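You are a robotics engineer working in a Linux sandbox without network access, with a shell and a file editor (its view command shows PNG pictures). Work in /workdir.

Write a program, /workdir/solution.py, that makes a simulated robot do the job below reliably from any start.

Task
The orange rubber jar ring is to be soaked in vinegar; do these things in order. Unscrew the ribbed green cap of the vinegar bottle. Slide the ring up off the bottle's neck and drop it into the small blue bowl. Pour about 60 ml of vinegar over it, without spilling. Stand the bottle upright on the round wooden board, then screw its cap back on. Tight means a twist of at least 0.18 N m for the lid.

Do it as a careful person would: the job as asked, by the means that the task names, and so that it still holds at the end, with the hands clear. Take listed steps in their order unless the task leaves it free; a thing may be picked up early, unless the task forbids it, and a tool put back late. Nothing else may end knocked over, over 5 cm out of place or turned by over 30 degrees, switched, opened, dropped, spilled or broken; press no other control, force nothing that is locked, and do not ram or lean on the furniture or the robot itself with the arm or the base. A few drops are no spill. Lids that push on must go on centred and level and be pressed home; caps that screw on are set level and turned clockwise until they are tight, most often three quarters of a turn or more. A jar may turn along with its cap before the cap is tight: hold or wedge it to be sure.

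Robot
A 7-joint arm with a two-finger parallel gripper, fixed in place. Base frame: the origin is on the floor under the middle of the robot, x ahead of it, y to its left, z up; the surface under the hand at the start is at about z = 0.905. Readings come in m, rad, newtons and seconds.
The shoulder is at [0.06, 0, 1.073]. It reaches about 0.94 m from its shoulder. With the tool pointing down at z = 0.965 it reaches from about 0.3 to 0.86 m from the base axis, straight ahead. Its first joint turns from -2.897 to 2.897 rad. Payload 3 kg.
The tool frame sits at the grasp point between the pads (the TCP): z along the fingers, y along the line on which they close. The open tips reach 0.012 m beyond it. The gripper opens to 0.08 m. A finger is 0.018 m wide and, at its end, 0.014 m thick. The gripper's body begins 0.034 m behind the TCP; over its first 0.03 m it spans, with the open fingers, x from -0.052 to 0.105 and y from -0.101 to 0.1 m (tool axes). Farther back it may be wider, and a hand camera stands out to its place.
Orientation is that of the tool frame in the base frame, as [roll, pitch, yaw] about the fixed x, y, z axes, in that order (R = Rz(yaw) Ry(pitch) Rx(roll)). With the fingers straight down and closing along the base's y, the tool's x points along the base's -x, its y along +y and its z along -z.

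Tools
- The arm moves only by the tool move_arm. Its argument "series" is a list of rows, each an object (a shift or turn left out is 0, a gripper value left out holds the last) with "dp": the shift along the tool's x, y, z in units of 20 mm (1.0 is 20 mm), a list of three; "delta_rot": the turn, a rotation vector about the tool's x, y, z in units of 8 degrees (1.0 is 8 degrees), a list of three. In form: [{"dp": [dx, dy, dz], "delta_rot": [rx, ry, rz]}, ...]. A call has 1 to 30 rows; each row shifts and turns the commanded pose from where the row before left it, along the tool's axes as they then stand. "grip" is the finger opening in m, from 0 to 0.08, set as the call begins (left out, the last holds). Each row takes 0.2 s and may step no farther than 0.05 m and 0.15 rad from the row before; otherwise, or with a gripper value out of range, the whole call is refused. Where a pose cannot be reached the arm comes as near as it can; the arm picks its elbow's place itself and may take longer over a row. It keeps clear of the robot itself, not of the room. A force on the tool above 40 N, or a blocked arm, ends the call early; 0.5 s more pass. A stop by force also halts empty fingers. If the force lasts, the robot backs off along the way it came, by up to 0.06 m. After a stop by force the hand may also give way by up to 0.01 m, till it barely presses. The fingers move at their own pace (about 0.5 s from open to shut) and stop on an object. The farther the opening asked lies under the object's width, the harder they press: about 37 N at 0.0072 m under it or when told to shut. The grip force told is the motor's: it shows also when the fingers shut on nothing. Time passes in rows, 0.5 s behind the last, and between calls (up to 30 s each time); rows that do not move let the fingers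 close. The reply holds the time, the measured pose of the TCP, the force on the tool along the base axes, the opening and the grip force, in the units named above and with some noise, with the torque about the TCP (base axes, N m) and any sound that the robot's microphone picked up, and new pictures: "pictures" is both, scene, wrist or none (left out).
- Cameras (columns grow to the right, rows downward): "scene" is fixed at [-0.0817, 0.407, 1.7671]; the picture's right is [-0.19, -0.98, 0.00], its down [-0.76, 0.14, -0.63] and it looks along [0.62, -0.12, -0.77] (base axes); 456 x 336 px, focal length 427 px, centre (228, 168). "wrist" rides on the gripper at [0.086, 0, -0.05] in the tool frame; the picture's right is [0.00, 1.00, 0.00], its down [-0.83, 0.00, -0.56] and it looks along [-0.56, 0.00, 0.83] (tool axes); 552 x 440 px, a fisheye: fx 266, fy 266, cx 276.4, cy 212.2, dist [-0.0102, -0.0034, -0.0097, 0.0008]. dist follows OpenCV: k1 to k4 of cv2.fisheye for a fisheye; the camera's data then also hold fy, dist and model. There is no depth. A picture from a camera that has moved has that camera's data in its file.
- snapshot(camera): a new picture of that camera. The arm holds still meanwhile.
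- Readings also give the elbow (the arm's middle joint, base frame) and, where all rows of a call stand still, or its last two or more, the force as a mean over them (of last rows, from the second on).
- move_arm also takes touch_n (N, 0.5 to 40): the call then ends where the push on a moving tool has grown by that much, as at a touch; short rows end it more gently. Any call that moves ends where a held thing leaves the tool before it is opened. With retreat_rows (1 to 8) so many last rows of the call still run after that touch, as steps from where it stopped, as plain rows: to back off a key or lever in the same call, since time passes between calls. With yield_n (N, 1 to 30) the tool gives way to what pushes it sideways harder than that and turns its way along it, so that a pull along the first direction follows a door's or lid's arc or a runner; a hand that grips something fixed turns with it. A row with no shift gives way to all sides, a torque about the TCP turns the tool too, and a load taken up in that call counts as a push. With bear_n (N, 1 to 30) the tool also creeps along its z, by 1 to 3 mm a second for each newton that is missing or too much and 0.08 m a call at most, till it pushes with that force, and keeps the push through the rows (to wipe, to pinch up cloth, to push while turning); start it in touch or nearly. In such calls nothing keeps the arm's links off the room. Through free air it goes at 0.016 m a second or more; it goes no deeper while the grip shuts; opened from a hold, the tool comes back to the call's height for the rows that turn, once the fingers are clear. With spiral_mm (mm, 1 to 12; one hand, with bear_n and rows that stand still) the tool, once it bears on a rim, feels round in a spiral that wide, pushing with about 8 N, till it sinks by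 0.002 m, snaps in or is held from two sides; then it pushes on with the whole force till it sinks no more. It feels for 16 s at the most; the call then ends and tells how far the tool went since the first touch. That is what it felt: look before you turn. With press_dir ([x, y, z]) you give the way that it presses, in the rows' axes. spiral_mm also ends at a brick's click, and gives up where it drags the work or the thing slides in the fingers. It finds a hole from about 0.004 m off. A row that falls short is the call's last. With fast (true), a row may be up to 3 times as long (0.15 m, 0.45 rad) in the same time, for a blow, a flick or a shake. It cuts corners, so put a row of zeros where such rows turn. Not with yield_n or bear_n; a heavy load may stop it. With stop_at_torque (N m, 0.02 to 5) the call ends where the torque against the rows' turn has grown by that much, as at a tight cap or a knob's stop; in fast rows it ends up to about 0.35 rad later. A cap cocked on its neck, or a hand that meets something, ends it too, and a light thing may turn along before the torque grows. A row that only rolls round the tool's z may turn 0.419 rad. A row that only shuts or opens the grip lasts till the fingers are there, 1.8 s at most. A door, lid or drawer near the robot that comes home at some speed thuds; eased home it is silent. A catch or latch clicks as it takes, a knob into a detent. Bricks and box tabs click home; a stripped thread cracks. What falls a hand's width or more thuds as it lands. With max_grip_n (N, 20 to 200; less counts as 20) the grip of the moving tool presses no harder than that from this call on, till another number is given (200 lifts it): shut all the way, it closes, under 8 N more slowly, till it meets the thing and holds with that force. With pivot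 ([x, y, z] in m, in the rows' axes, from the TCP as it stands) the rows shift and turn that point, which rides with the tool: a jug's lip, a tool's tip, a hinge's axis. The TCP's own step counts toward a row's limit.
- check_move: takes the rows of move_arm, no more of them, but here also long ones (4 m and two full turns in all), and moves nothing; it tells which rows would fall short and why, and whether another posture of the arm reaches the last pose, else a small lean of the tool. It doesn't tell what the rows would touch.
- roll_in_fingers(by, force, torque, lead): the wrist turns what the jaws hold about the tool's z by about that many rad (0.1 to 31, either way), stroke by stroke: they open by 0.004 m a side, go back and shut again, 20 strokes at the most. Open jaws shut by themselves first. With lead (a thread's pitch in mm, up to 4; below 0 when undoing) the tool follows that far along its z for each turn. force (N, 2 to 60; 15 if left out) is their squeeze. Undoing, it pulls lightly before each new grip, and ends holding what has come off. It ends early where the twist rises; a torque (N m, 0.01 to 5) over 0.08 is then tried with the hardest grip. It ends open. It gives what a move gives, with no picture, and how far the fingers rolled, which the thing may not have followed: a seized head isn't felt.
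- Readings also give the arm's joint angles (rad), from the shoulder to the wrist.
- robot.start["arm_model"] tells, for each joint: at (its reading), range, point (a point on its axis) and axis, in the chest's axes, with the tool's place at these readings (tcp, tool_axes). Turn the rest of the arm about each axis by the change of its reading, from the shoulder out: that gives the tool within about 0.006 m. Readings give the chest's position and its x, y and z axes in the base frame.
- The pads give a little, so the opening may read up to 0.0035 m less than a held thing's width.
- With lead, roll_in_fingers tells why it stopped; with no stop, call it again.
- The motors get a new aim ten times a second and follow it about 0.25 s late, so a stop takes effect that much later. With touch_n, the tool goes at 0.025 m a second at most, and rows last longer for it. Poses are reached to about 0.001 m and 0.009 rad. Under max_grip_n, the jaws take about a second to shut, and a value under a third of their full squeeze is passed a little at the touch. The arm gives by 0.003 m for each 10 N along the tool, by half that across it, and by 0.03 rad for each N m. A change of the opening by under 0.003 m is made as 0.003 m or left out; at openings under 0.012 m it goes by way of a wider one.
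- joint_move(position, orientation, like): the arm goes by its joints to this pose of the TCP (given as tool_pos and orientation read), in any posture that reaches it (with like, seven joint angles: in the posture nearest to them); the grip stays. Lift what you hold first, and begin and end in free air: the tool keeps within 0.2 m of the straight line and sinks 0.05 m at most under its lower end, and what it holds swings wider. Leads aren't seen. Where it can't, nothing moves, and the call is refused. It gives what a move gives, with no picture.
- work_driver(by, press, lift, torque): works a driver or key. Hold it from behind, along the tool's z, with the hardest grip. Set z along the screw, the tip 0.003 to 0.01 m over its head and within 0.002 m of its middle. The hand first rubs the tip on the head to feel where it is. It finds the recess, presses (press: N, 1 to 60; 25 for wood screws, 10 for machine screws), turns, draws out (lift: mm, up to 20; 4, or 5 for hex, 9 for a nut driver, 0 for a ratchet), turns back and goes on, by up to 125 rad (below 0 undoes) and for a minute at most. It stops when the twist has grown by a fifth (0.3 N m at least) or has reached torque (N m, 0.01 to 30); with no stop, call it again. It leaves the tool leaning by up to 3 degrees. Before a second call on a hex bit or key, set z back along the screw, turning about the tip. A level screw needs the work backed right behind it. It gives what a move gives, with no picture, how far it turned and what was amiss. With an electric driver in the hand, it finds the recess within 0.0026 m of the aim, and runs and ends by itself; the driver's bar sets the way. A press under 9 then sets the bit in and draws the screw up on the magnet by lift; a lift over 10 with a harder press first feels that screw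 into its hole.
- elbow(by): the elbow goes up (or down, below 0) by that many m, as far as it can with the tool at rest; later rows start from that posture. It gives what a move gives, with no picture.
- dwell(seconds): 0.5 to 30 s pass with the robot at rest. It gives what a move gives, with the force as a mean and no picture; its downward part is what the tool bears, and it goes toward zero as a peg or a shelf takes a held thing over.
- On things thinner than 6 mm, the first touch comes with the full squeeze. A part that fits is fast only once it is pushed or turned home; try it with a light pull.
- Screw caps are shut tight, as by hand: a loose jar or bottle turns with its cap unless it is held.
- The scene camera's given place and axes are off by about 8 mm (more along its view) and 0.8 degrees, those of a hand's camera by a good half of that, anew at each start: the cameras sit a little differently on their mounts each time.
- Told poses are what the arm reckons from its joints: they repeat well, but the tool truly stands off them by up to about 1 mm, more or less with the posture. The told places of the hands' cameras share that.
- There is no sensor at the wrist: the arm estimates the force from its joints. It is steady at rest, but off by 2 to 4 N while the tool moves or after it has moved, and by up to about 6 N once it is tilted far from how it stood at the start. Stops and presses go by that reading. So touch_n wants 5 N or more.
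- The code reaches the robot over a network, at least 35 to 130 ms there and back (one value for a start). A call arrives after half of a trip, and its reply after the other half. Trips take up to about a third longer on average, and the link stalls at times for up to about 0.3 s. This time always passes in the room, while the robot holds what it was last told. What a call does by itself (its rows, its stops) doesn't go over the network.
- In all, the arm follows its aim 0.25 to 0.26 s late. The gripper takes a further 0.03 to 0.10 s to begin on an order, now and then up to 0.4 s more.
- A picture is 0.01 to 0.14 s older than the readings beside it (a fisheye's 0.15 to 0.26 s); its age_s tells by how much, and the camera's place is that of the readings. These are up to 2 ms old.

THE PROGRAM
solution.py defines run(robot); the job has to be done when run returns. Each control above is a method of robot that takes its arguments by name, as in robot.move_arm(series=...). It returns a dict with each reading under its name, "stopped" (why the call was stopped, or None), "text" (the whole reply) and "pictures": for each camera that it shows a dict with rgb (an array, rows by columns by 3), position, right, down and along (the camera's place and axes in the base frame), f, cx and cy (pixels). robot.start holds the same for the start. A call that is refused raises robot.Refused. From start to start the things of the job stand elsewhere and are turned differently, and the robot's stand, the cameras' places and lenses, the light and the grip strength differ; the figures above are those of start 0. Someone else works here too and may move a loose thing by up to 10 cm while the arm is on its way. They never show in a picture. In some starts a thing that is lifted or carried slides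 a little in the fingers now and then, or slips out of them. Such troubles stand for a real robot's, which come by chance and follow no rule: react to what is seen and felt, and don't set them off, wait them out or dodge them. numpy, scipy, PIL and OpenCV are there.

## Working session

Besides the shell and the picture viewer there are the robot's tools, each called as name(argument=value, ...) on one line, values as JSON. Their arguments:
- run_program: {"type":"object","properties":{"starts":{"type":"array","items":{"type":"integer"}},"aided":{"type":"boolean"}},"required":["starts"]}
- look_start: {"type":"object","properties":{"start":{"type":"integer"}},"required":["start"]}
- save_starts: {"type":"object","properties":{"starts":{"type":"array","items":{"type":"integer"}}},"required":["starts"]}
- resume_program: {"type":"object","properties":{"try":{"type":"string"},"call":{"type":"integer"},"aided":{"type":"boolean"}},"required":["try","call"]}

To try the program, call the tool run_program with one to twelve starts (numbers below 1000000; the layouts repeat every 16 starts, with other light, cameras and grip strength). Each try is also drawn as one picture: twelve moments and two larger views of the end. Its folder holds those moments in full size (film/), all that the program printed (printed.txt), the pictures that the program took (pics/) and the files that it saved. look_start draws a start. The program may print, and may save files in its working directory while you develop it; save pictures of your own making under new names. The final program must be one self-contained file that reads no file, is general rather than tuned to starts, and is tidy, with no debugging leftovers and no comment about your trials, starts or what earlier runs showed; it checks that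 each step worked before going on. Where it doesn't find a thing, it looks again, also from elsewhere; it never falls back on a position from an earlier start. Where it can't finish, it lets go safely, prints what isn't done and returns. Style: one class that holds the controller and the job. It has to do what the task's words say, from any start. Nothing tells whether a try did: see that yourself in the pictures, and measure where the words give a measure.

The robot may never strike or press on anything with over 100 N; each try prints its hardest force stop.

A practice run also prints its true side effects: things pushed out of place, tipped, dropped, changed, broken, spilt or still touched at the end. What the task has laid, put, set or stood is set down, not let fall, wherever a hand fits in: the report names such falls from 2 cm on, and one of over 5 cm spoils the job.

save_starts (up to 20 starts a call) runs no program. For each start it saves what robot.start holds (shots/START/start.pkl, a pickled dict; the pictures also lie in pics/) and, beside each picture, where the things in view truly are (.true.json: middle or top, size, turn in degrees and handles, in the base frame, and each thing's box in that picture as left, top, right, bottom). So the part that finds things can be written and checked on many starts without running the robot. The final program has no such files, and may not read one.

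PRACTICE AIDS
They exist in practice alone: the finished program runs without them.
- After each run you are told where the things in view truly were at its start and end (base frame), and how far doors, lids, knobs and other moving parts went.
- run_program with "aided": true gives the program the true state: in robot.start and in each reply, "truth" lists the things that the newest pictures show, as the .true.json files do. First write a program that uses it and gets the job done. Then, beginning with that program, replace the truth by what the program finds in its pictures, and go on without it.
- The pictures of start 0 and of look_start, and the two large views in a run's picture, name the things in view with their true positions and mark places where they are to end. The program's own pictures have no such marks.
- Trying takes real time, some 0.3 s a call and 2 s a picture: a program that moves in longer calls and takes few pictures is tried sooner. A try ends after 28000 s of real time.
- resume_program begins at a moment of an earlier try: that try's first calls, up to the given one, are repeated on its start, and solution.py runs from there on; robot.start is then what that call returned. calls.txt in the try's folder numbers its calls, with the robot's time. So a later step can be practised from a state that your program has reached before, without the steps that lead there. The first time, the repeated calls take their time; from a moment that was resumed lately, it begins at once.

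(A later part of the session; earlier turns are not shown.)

View /tmp/a.png

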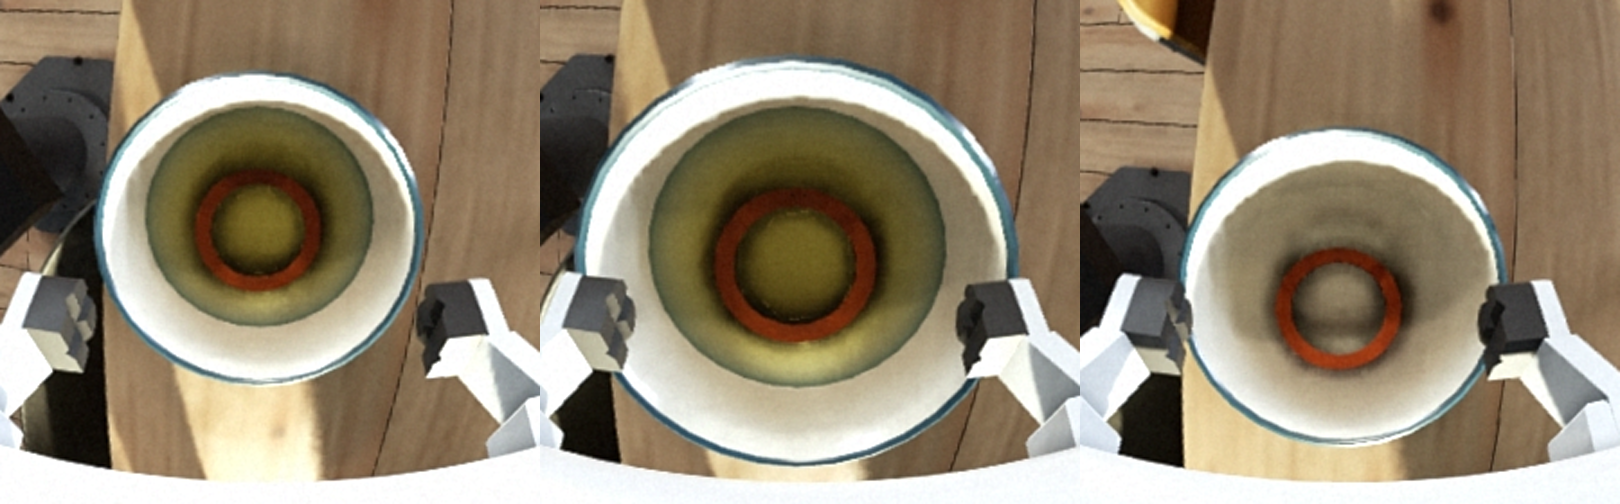

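```bash
cd /workdir; ls; ls dev runs; cat dev/base.py; cat dev/cam.py; cat dev/kin.py; cat dev/last.sh; cat dev/mont.py
```

```text
dev
pics
runs
shots
solution.py
start0
dev:
base.py
cam.py
e1.py
e10.py
e2.py
e3.py
e4.py
e5.py
e6.py
e7.py
e8.py
e9.py
kin.py
last.sh
mont.py

runs:
002_start1
003_start1
004_start1
005_start1
006_start1
007_start1
008_start1
009_start17
009_start4
009_start9
010_start1
011_start1
012_start1
import numpy as np, cv2, pickle, json
from scipy.spatial.transform import Rotation as Rot
np.set_printoptions(precision=4,suppress=True,linewidth=200)
UP=np.array([0,0,1.])
def rotv(v): return Rot.from_rotvec(v).as_matrix()
def logr(R): return Rot.from_matrix(R).as_rotvec()
def euler(R):
    yaw=np.arctan2(R[1,0],R[0,0]) if np.hypot(R[0,0],R[1,0])>1e-6 else 0.
    M=rotv([0,0,-yaw])@R
    return [float(np.arctan2(-M[1,2],M[1,1])),float(np.arctan2(-M[2,0],M[0,0])),float(yaw)]
def frame(az,tilt,roll=0.):
    """tool z leans from straight down toward azimuth az by tilt; tool x points along az (camera ahead/up) at roll 0"""
    h=np.array([np.cos(az),np.sin(az),0])
    z=h*np.sin(tilt)-UP*np.cos(tilt); x=h*np.cos(tilt)+UP*np.sin(tilt)
    return np.column_stack([x,np.cross(z,x),z])@rotv([0,0,roll])
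MODEL={'arm_model': {'at': [0.54158, -0.26128, 0.06056, 1.56451, 0.01623, 1.83766, 0.60406], 'range': [[-2.86234, 2.86234], [-1.72788, 1.72788], [-2.86234, 2.86234], [0.10472, 3.03687], [-2.86234, 2.86234], [-0.57596, 3.12414], [-3.64774, 2.07694]], 'point': [[0.06, 0.0, 0.0], [0.06, 0.0, 0.0], [-0.0099, -0.0421, 0.3053], [0.0557, 0.0032, 0.3265], [0.3418, 0.2024, 0.5074], [0.3418, 0.2024, 0.5074], [0.4142, 0.2525, 0.4005]], 'axis': [[0.0, 0.0, 1.0], [-0.5155, 0.8569, 0.0], [-0.2213, -0.1331, 0.9661], [-0.5647, 0.8252, -0.0156], [0.7937, 0.5481, 0.2639], [-0.5683, 0.8228, 0.0001], [0.0001, 0.0002, -1.0]], 'slides': [False, False, False, False, False, False, False], 'tcp': [0.4142, 0.2525, 0.3005], 'tool_axes': [[-1.0, -0.0004, -0.0001], [-0.0004, 1.0, 0.0002], [0.0001, 0.0002, -1.0]]}, 'chest position': [-0.0, -0.0001, 1.073]}
class Kin:
    def __init__(s,start):
        m=start['arm_model']; c=np.array(start['chest position'])
        s.q0=np.array(m['at']); s.rng=np.array(m['range']); s.pt=np.array(m['point'])+c
        s.ax=np.array(m['axis']); s.ax/=np.linalg.norm(s.ax,axis=1)[:,None]
        s.p0=np.array(m['tcp'])+c; s.R0=Rot.from_matrix(np.array(m['tool_axes']).T).as_matrix()
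        s.K=[np.array([[0,-a[2],a[1]],[a[2],0,-a[0]],[-a[1],a[0],0]]) for a in s.ax]
        s.K2=[k@k for k in s.K]
    def fk(s,q):
        R=np.eye(3); t=np.zeros(3); P=np.empty((7,3)); A=np.empty((7,3))
        for i in range(7):
            P[i]=R@s.pt[i]+t; A[i]=R@s.ax[i]; d=q[i]-s.q0[i]
            R=R@(np.eye(3)+np.sin(d)*s.K[i]+(1-np.cos(d))*s.K2[i]); t=P[i]-R@s.pt[i]
        return R@s.p0+t,R@s.R0,P,A
    def ik(s,p,R,q,n=60,mid=0.0):
        q=np.array(q,float); c=s.rng.mean(1); h=(s.rng[:,1]-s.rng[:,0])/2
        for it in range(n):
            pp,RR,P,A=s.fk(q)
            e=np.r_[p-pp,0.3*logr(R@RR.T)]
            if np.linalg.norm(e)<2e-4 and (mid==0 or it>15): return q,True
            J=np.vstack([np.cross(A,pp-P).T,0.3*A.T])
            Ji=J.T@np.linalg.inv(J@J.T+1e-4*np.eye(6))
            dq=Ji@e
            if mid and it<15: dq+=(np.eye(7)-Ji@J)@(-mid*((q-c)/h)**3)
            dq*=min(1,0.4/np.abs(dq).max())
            q=np.clip(q+dq,s.rng[:,0],s.rng[:,1])
        return q,False
class B:
    def __init__(s,robot):
        s.r=robot; s.last=robot.start; s.truth={}
        s.kin=Kin(robot.start if 'arm_model' in robot.start else MODEL); s.cp=None
        s.take(robot.start)
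    def take(s,o,show=None):
        if 'tool_pos' in o:
            s.last=o; s.p=np.array(o['tool_pos']); s.R=Rot.from_euler('xyz',o['orientation']).as_matrix(); s.q=np.array(o['joint angles'])
        for t in o.get('truth') or []: s.truth[t['name']]=t
        if show: print('--',show,'|',o['text'].replace('\n',' | '))
        return o
    def brief(s,tag):
        o=s.last
        print(tag,'t',o['clock'],'p',s.p,'F',o['ft_force'],'T',o['torque'],'w',o['grip_width'],'gf',o['grasp_force'],'q',s.q.round(2),'stop',o['stopped'])
    def rows(s,poses):
        p,R=(s.p,s.R) if s.cp is None else s.cp; out=[]
        for p1,R1 in poses:
            out.append({'dp':(R.T@(p1-p)/0.02).tolist(),'delta_rot':(logr(R.T@R1)/np.radians(8)).tolist()}); p,R=p1,R1
        s.cp=(p,R)
        return out
    def line(s,p,R=None,step=0.04,turn=0.14):
        p0,R0=(s.p,s.R) if s.cp is None else s.cp
        R=R0 if R is None else R; p=np.array(p,float); w=logr(R0.T@R)
        n=max(1,int(np.ceil(max(np.linalg.norm(p-p0)/step,np.linalg.norm(w)/turn))))
        return [(p0+(p-p0)*k/n,R0@rotv(w*k/n)) for k in range(1,n+1)]
    def go(s,p,R=None,step=0.04,turn=0.14,show=None,**kw):
        poses=s.line(p,R,step,turn)
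        while poses:
            o=s.take(s.r.move_arm(series=s.rows(poses[:30]),**kw),show); poses=poses[30:]
            if 'out of reach' in o['text']: print(o['text']); raise RuntimeError('reach')
            if o['stopped']: s.cp=None; break
        return o
    def still(s,n=1,show=None,**kw): return s.take(s.r.move_arm(series=[{'dp':[0,0,0]}]*n,**kw),show)
    def jump(s,p,R,like=None,show=None):
        s.cp=(np.array(p),R)
        kw={} if like is None else {'like':list(map(float,like))}
        return s.take(s.r.joint_move(position=list(map(float,p)),orientation=euler(R),**kw),show)
    def snap(s,c='wrist'): return s.take(s.r.snapshot(camera=c))
    def T(s,n): return np.array(s.truth[n]['centre'])
import numpy as np, cv2, json
def loadpic(f):
    d=json.load(open(f.replace('.png','.json'))); d['rgb']=cv2.imread(f)[:,:,::-1].copy()
    for k in ('position','right','down','along'): d[k]=np.array(d[k])
    return d
def project(c,P):
    A=np.array([c['right'],c['down'],c['along']]); X=(np.asarray(P)-c['position'])@A.T
    if c.get('model')=='fisheye':
        r=np.hypot(X[...,0],X[...,1])+1e-12; t=np.arctan2(r,X[...,2]); k=c['dist']; t2=t*t
        s=t*(1+t2*(k[0]+t2*(k[1]+t2*(k[2]+t2*k[3]))))/r
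    else: s=1/X[...,2]
    return np.stack([c['cx']+c['f']*s*X[...,0],c['cy']+c.get('fy',c['f'])*s*X[...,1]],-1)
def sample(c,P):
    uv=project(c,P).astype(np.float32); return cv2.remap(c['rgb'],uv[...,0],uv[...,1],cv2.INTER_CUBIC)
def elevation(c,xy,z0=0.89,z1=1.15,hw=0.045,res=0.00033):
    v=np.array([*xy,0])-c['position']; v[2]=0; v/=np.linalg.norm(v); s=np.array([v[1],-v[0],0])
    a=np.arange(-hw,hw,res); z=np.arange(z1,z0,-res)
    P=np.array([*xy,0])+a[None,:,None]*s+z[:,None,None]*np.array([0,0,1])
    im=sample(c,P)[:,:,::-1].copy()
    for zz in np.arange(0.905,1.15,0.01):
        y=int((z1-zz)/res); cv2.line(im,(0,y),(8,y),(0,255,255),1); cv2.putText(im,'%d'%round((zz-0.905)*1000),(9,y+4),0,0.35,(0,255,255),1)
    return im
import numpy as np, pickle, json
from scipy.spatial.transform import Rotation as Rot
def load(s): return pickle.load(open(f'/workdir/shots/{s}/start.pkl','rb'))
def truth(s):
    seen={}
    for c in ['scene','wrist']:
        for t in json.load(open(f'/workdir/shots/{s}/pics/000_{c}.true.json'))['things']:
            seen.setdefault(t['name'],t)
    return seen
if __name__=='__main__':
    for s in range(16):
        d=load(s); t=truth(s)
        R=Rot.from_euler('xyz',d['orientation']).as_matrix(); p=np.array(d['tool_pos'])
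        w=d['pictures']['wrist']
        out=[]
        for n in ['condiment bottle','small bowl','round cheese board']:
            c=np.array(t[n]['centre'][:2])-[0.06,0]
            out.append((round(float(np.hypot(*c)),3),round(float(np.degrees(np.arctan2(c[1],c[0]))))))
        b,w_,o=[np.array(t[n]['centre'][:2]) for n in ['condiment bottle','small bowl','round cheese board']]
        print(s,out,'d bot-bowl %.3f bot-board %.3f bowl-board %.3f'%(np.linalg.norm(b-w_),np.linalg.norm(b-o),np.linalg.norm(w_-o)),(R.T@(w['position']-p)).round(3),(R.T@w['along']).round(2),w['cx'],w['cy'], d['arm_model']['range'][6])
#!/bin/bash
cd /workdir/runs; d=$(ls -d * | tail -1); echo $d; date; sed -e 's/| chest.*\]\]//' $d/printed.txt | cut -c1-${1:-400}
import sys,cv2,numpy as np
def mont(files,out,cols=3,scale=1.0,crop=None):
    ims=[]
    for f in files:
        im=cv2.imread(f) if isinstance(f,str) else f
        if crop: im=im[crop[1]:crop[3],crop[0]:crop[2]]
        im=cv2.resize(im,None,fx=scale,fy=scale,interpolation=cv2.INTER_CUBIC if scale>1 else cv2.INTER_AREA)
        if isinstance(f,str): cv2.putText(im,'/'.join(f.split('/')[-3::2]).replace('.png',''),(3,14),0,0.45,(0,255,255),1)
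        ims.append(im)
    h=max(i.shape[0] for i in ims); w=max(i.shape[1] for i in ims)
    M=np.zeros((h*((len(ims)+cols-1)//cols),w*cols,3),np.uint8)
    for k,i in enumerate(ims): M[k//cols*h:k//cols*h+i.shape[0],k%cols*w:k%cols*w+i.shape[1]]=i
    cv2.imwrite(out,M)
if __name__=='__main__':
    a=sys.argv; crop=None if a[4]=='-' else list(map(int,a[4].split(',')))
    mont(a[5:],a[1],int(a[2]),float(a[3]),crop)
```

```bash
cd /workdir; for i in 7 8 9 10; do echo "=== e$i"; cat dev/e$i.py; done; ls shots/0 shots/0/pics; cat shots/0/pics/*scene.true.json; cat shots/0/pics/*scene.json; cat shots/0/pics/*wrist.json
```

```text
=== e7
def run(robot):
    b=B(robot)
    def tr(): return [(k[:6],v['centre'],v['yaw'],v['tilt']) for k,v in b.truth.items() if k in('rubber jar seal',)]
    c=b.T('condiment bottle')*[1,1,0]
    az=np.arctan2(c[1],c[0]-0.06)
    h=az+np.radians(60); u=np.array([np.cos(h),np.sin(h),0]); R=frame(h,np.pi/2)
    p=c-0.1*u+[0,0,1.3]
    q,ok=b.kin.ik(p,R,[az-0.5,0.4,0.1,1.8,1.4,0.9,0],mid=0.3); print(q,ok)
    b.jump(p,R,q)
    b.go(c-0.1*u+[0,0,1.0775],R,pictures='wrist'); print(tr())
    c=b.T('condiment bottle')*[1,1,0]
    b.go(c+[0,0,1.0775],R,step=0.02)
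    b.still(3,grip=0.0555,pictures='wrist')
    for z in (1.10,1.12,1.13,1.14,1.15,1.16,1.18,1.2,1.25,1.2,1.15,1.12,1.15,1.2):
        o=b.go(c+[0,0,z],R,step=0.01,pictures='wrist' if z in(1.12,1.15,1.2) else 'none'); print(o['clock'],b.p[2],o['grip_width'],o['grasp_force'],o['stopped'],tr())
=== e8
def run(robot):
    b=B(robot)
    def tr(): return [(k[:6],v['centre'],v['size'],v['yaw'],v['tilt']) for k,v in b.truth.items() if k in('rubber jar seal',)]
    c=np.array([0.547,0.394,0]); 
    az=np.arctan2(c[1],c[0]-0.06)
    h=az+np.radians(70); u=np.array([np.cos(h),np.sin(h),0]); R=frame(h,np.pi/2)
    for g in (0.042,0.048,0.036):
        b.go(c+[0,0,1.0775],R,step=0.02)
        b.still(3,grip=g); b.brief('grip %.3f'%g)
        for z in (1.13,1.15,1.15,1.17,1.2,1.2,1.2,1.15,1.13,1.11,1.082):
            o=b.go(c+[0,0,z],R,step=0.01,pictures='wrist' if z>1.12 else 'none'); print(o['clock'],b.p[2],o['grip_width'],o['grasp_force'],o['stopped'],tr())
        b.still(3,grip=0.08)
=== e9
def run(robot):
    b=B(robot)
    def tr(): print('  ',[(k[:6],v['centre'],v['yaw'],v['tilt']) for k,v in b.truth.items() if k in('rubber jar seal','condiment bottle')])
    c=np.array([0.547,0.394,0]); bowl=np.array([0.264,0.406,0])
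    az=np.arctan2(c[1],c[0]-0.06)
    h=az+np.radians(70); u=np.array([np.cos(h),np.sin(h),0]); R=frame(h,np.pi/2)
    b.go(c-0.1*u+[0,0,1.22],R); b.brief('lift'); tr()
    R2=frame(h+0.5,np.radians(45))
    b.go(bowl+[0,0,1.15],R2,pictures='wrist'); b.brief('over bowl'); tr()
    b.go(bowl+[0,0,0.99],R2,pictures='wrist'); b.brief('in bowl'); tr()
    b.still(2,grip=0.07,pictures='wrist',show='drop'); tr()
    b.go(bowl+[0,0,1.05],R2,pictures='wrist'); b.brief('over bowl'); tr()
    b.go(bowl+[0,0,1.22],R2,grip=0.08)
    b.go(c-0.12*u+[0,0,1.22],R); b.brief('back')
    b.go(c-0.12*u+[0,0,1.02],R,pictures='wrist'); b.brief('back')
    b.go(c-0.003*u+[0,0,1.02],R,step=0.02,pictures='wrist'); b.brief('at'); tr()
    b.still(3,grip=0,pictures='wrist'); b.brief('grip'); tr()
    b.go(c-0.003*u+[0,0,1.05],R,step=0.01,pictures='wrist'); b.brief('lift'); tr()
    b.take(robot.dwell(seconds=3),'dwell')
    h=np.radians(133); u=np.array([np.cos(h),np.sin(h),0]); left=np.cross(UP,u)
    def pose(th):
        R=frame(h,np.pi/2,-th)
        off=R@np.array([0.118,-0.013,0.003])
        lip=bowl-0.015*left
        z=0.905+0.123+off[2]
        return lip+[0,0,z]-off,R
    p,R=pose(0); b.go(p-0.12*left+[0,0,0.02],R,step=0.02,turn=0.07,pictures='both'); b.brief('beside'); tr()
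    p,R=pose(np.radians(55)); b.go(p,R,step=0.02,turn=0.07,pictures='both'); b.brief('55'); tr()
    for th in (62,66,69,71,73,75,77,79,81):
        p,R=pose(np.radians(th)); b.go(p,R,step=0.02,turn=0.02); b.brief('th %d'%th)
        for k in range(4):
            o=b.take(robot.dwell(seconds=1.0)); print('     ',o['clock'],o['mean force'],o['torque'],[l for l in o['text'].split('\n') if 'sound' in l or 'hear' in l])
        b.snap('wrist'); b.snap('scene'); tr()
    p,R=pose(np.radians(55)); b.go(p,R,step=0.02,turn=0.1,pictures='both'); b.brief('55'); tr()
    p,R=pose(0); b.go(p-0.12*left+[0,0,0.02],R,step=0.02,turn=0.07,pictures='both'); b.brief('beside'); tr()
    b.take(robot.dwell(seconds=3),'dwell')
=== e10
def run(robot):
    b=B(robot)
    def tr(): print('  ',[(k[:6],v['centre'],v['yaw'],v['tilt']) for k,v in b.truth.items() if k in('rubber jar seal','condiment bottle')])
    bowl=np.array([0.264,0.406,0])
    h=np.radians(133); u=np.array([np.cos(h),np.sin(h),0]); left=np.cross(UP,u)
    def pose(th):
        R=frame(h,np.pi/2,-th)
        off=R@np.array([0.118,-0.013,0.003])
        lip=bowl-0.015*left
        z=0.905+0.123+off[2]
        return lip+[0,0,z]-off,R
    b.cp=pose(np.radians(81))
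    for th in (83,85,87):
        p,R=pose(np.radians(th)); b.go(p,R,step=0.02,turn=0.04); b.brief('th %d'%th); print(np.degrees(np.arccos(b.R[2,0])))
        for k in range(10):
            o=b.take(robot.dwell(seconds=0.5)); print('     ',o['clock'],o['mean force'],o['torque'],[l for l in o['text'].split('\n') if 'sound' in l or 'hear' in l])
            if k in(0,9): b.snap('wrist'); b.snap('scene')
    print(b.truth)
    p,R=pose(np.radians(55)); b.go(p,R,step=0.02,turn=0.1,pictures='both'); b.brief('55'); tr()
    p,R=pose(0); b.go(p-0.12*left+[0,0,0.02],R,step=0.02,turn=0.07,pictures='both'); b.brief('beside'); tr()
    b.take(robot.dwell(seconds=3),'dwell'); b.snap()
    b.go(p-0.02*left-0.15*u+[0,0,0.12],R,step=0.02,turn=0.07,pictures='both'); b.brief('view'); tr()
    b.go(p-0.10*left-0.08*u+[0,0,0.12],R,step=0.02,turn=0.07,pictures='both'); b.brief('view'); tr()
    board=np.array([0.586,0.095,0]); h=np.radians(80); R=frame(h,np.pi/2); u=R[:,2]
    b.go(board+[0,0,1.07],R,step=0.03,turn=0.1,pictures='both'); b.brief('board'); tr()
    b.go(board+[0,0,1.02],R,touch_n=6); b.brief('down'); tr()
    b.still(3,grip=0.08,pictures='wrist'); tr()
    b.go(board-0.12*u+[0,0,1.04],R,step=0.02,pictures='wrist'); tr()
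    b.go(board-0.12*u+[0,0,1.25],R)
    R2=frame(np.radians(140),np.radians(30))
    b.go(bowl+[0,0,1.25],R2)
    b.go(bowl+[0,0,1.05],R2,pictures='both');b.go(bowl+[0,0,1.0],R2,pictures='wrist')
shots/0:
pics
start.pkl

shots/0/pics:
000_scene.json
000_scene.png
000_scene.true.json
000_wrist.json
000_wrist.png
000_wrist.true.json
{"time_s": 0.0, "things": [{"name": "condiment bottle", "centre": [0.482, 0.576, 1.021], "size": [0.066, 0.066, 0.233], "yaw": -107.0, "tilt": 0, "foot_top_z": [0.905, 1.138], "box": [91, 170, 134, 239]}, {"name": "rubber jar seal", "centre": [0.482, 0.576, 1.077], "size": [0.06, 0.06, 0.003], "yaw": -107.0, "tilt": 0, "foot_top_z": [1.076, 1.079], "box": [88, 171, 118, 196]}, {"name": "small bowl", "centre": [0.363, 0.515, 0.938], "size": [0.13, 0.13, 0.066], "yaw": -133.0, "tilt": 0, "foot_top_z": [0.905, 0.971], "box": [113, 228, 176, 287]}, {"name": "round cheese board", "centre": [0.537, 0.178, 0.912], "size": [0.15, 0.15, 0.014], "yaw": 72.0, "tilt": 0, "foot_top_z": [0.905, 0.919], "box": [250, 159, 310, 209]}, {"name": "lid", "centre": [0.482, 0.576, 1.132], "size": [0.032, 0.032, 0.018], "yaw": -107.0, "tilt": 0, "foot_top_z": [1.123, 1.141], "box": [88, 157, 106, 175]}]}{"position": [-0.0817, 0.407, 1.7671], "right": [-0.1868, -0.9824, 0.0], "down": [-0.7607, 0.1447, -0.6328], "along": [0.6217, -0.1182, -0.7743], "f": 426.7, "cx": 228.0, "cy": 168.0, "age_s": 0.087}{"position": [0.3278, 0.2522, 1.4244], "right": [-0.0021, 1.0, 0.0001], "down": [0.8273, 0.0016, 0.5617], "along": [0.5617, 0.0012, -0.8273], "f": 266.0, "cx": 276.4, "cy": 212.2, "fy": 266.0, "dist": [-0.0102, -0.0034, -0.0097, 0.0008], "model": "fisheye", "age_s": 0.242}
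```

```bash
cd /workdir; python3 dev/kin.py; python3 dev/mont.py /tmp/a.png 4 1.0 - $(for i in 0 1 2 3 4 5 6 7 8 9 10 11 12 13 14 15; do echo shots/$i/pics/000_scene.png; done); python3 dev/mont.py /tmp/b.png 4 0.85 - $(for i in 0 1 2 3 4 5 6 7 8 9 10 11 12 13 14 15; do echo shots/$i/pics/000_wrist.png; done)
```

```text
0 [(0.714, 54), (0.598, 60), (0.509, 20)] d bot-bowl 0.134 bot-board 0.402 bowl-board 0.379 [ 0.087 -0.    -0.051] [-0.56  0.    0.83] 276.4 212.2 [-3.64774, 2.07694]
1 [(0.625, 39), (0.454, 63), (0.535, 10)] d bot-bowl 0.283 bot-board 0.300 bowl-board 0.448 [ 0.087  0.    -0.051] [-0.56 -0.    0.83] 276.4 212.2 [-3.64774, 2.07694]
2 [(0.537, 36), (0.516, 55), (0.751, 28)] d bot-bowl 0.172 bot-board 0.231 bowl-board 0.370 [ 0.086 -0.    -0.051] [-0.56  0.    0.83] 276.4 212.2 [-3.64774, 2.07694]
3 [(0.79, 52), (0.62, 57), (0.809, 31)] d bot-bowl 0.181 bot-board 0.286 bowl-board 0.368 [ 0.087 -0.    -0.051] [-0.56  0.    0.83] 276.4 212.2 [-3.64774, 2.07694]
4 [(0.661, 44), (0.542, 67), (0.718, 31)] d bot-bowl 0.264 bot-board 0.158 bowl-board 0.414 [ 0.086 -0.    -0.051] [-0.56  0.    0.83] 276.4 212.2 [-3.64774, 2.07694]
5 [(0.705, 12), (0.512, 14), (0.55, -19)] d bot-bowl 0.195 bot-board 0.368 bowl-board 0.310 [ 0.086  0.    -0.051] [-0.56 -0.    0.83] 276.4 212.2 [-3.64774, 2.07694]
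6 [(0.749, 55), (0.581, 45), (0.796, 27)] d bot-bowl 0.206 bot-board 0.377 bowl-board 0.301 [ 0.087 -0.    -0.051] [-0.56  0.    0.83] 276.4 212.2 [-3.64774, 2.07694]
7 [(0.566, 7), (0.676, 19), (0.734, -24)] d bot-bowl 0.170 bot-board 0.380 bowl-board 0.516 [ 0.086 -0.001 -0.051] [-0.56 -0.    0.83] 276.4 212.2 [-3.64774, 2.07694]
8 [(0.642, 37), (0.569, 48), (0.538, 17)] d bot-bowl 0.143 bot-board 0.228 bowl-board 0.303 [ 0.086 -0.001 -0.051] [-0.56  0.    0.83] 276.4 212.2 [-3.64774, 2.07694]
9 [(0.48, 52), (0.69, 57), (0.708, 34)] d bot-bowl 0.215 bot-board 0.295 bowl-board 0.283 [ 0.086  0.001 -0.051] [-0.56 -0.    0.83] 276.4 212.2 [-3.64774, 2.07694]
10 [(0.828, 51), (0.567, 65), (0.707, 29)] d bot-bowl 0.309 bot-board 0.315 bowl-board 0.413 [ 0.086 -0.001 -0.051] [-0.56  0.    0.83] 276.4 212.2 [-3.64774, 2.07694]
11 [(0.47, 32), (0.615, 43), (0.659, 22)] d bot-bowl 0.179 bot-board 0.212 bowl-board 0.237 [ 0.087 -0.    -0.051] [-0.56 -0.    0.83] 276.4 212.2 [-3.64774, 2.07694]
12 [(0.469, 60), (0.749, 61), (0.507, 38)] d bot-bowl 0.281 bot-board 0.198 bowl-board 0.347 [ 0.086  0.    -0.051] [-0.56  0.    0.83] 276.4 212.2 [-3.64774, 2.07694]
13 [(0.448, 42), (0.692, 52), (0.698, 23)] d bot-bowl 0.262 bot-board 0.314 bowl-board 0.352 [ 0.087  0.    -0.051] [-0.56  0.    0.83] 276.4 212.2 [-3.64774, 2.07694]
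14 [(0.584, 39), (0.781, 55), (0.682, 25)] d bot-bowl 0.275 bot-board 0.184 bowl-board 0.398 [ 0.086  0.    -0.051] [-0.56  0.    0.83] 276.4 212.2 [-3.64774, 2.07694]
15 [(0.686, -2), (0.706, 12), (0.434, -24)] d bot-bowl 0.169 bot-board 0.328 bowl-board 0.437 [ 0.087 -0.001 -0.051] [-0.56 -0.    0.83] 276.4 212.2 [-3.64774, 2.07694]
```

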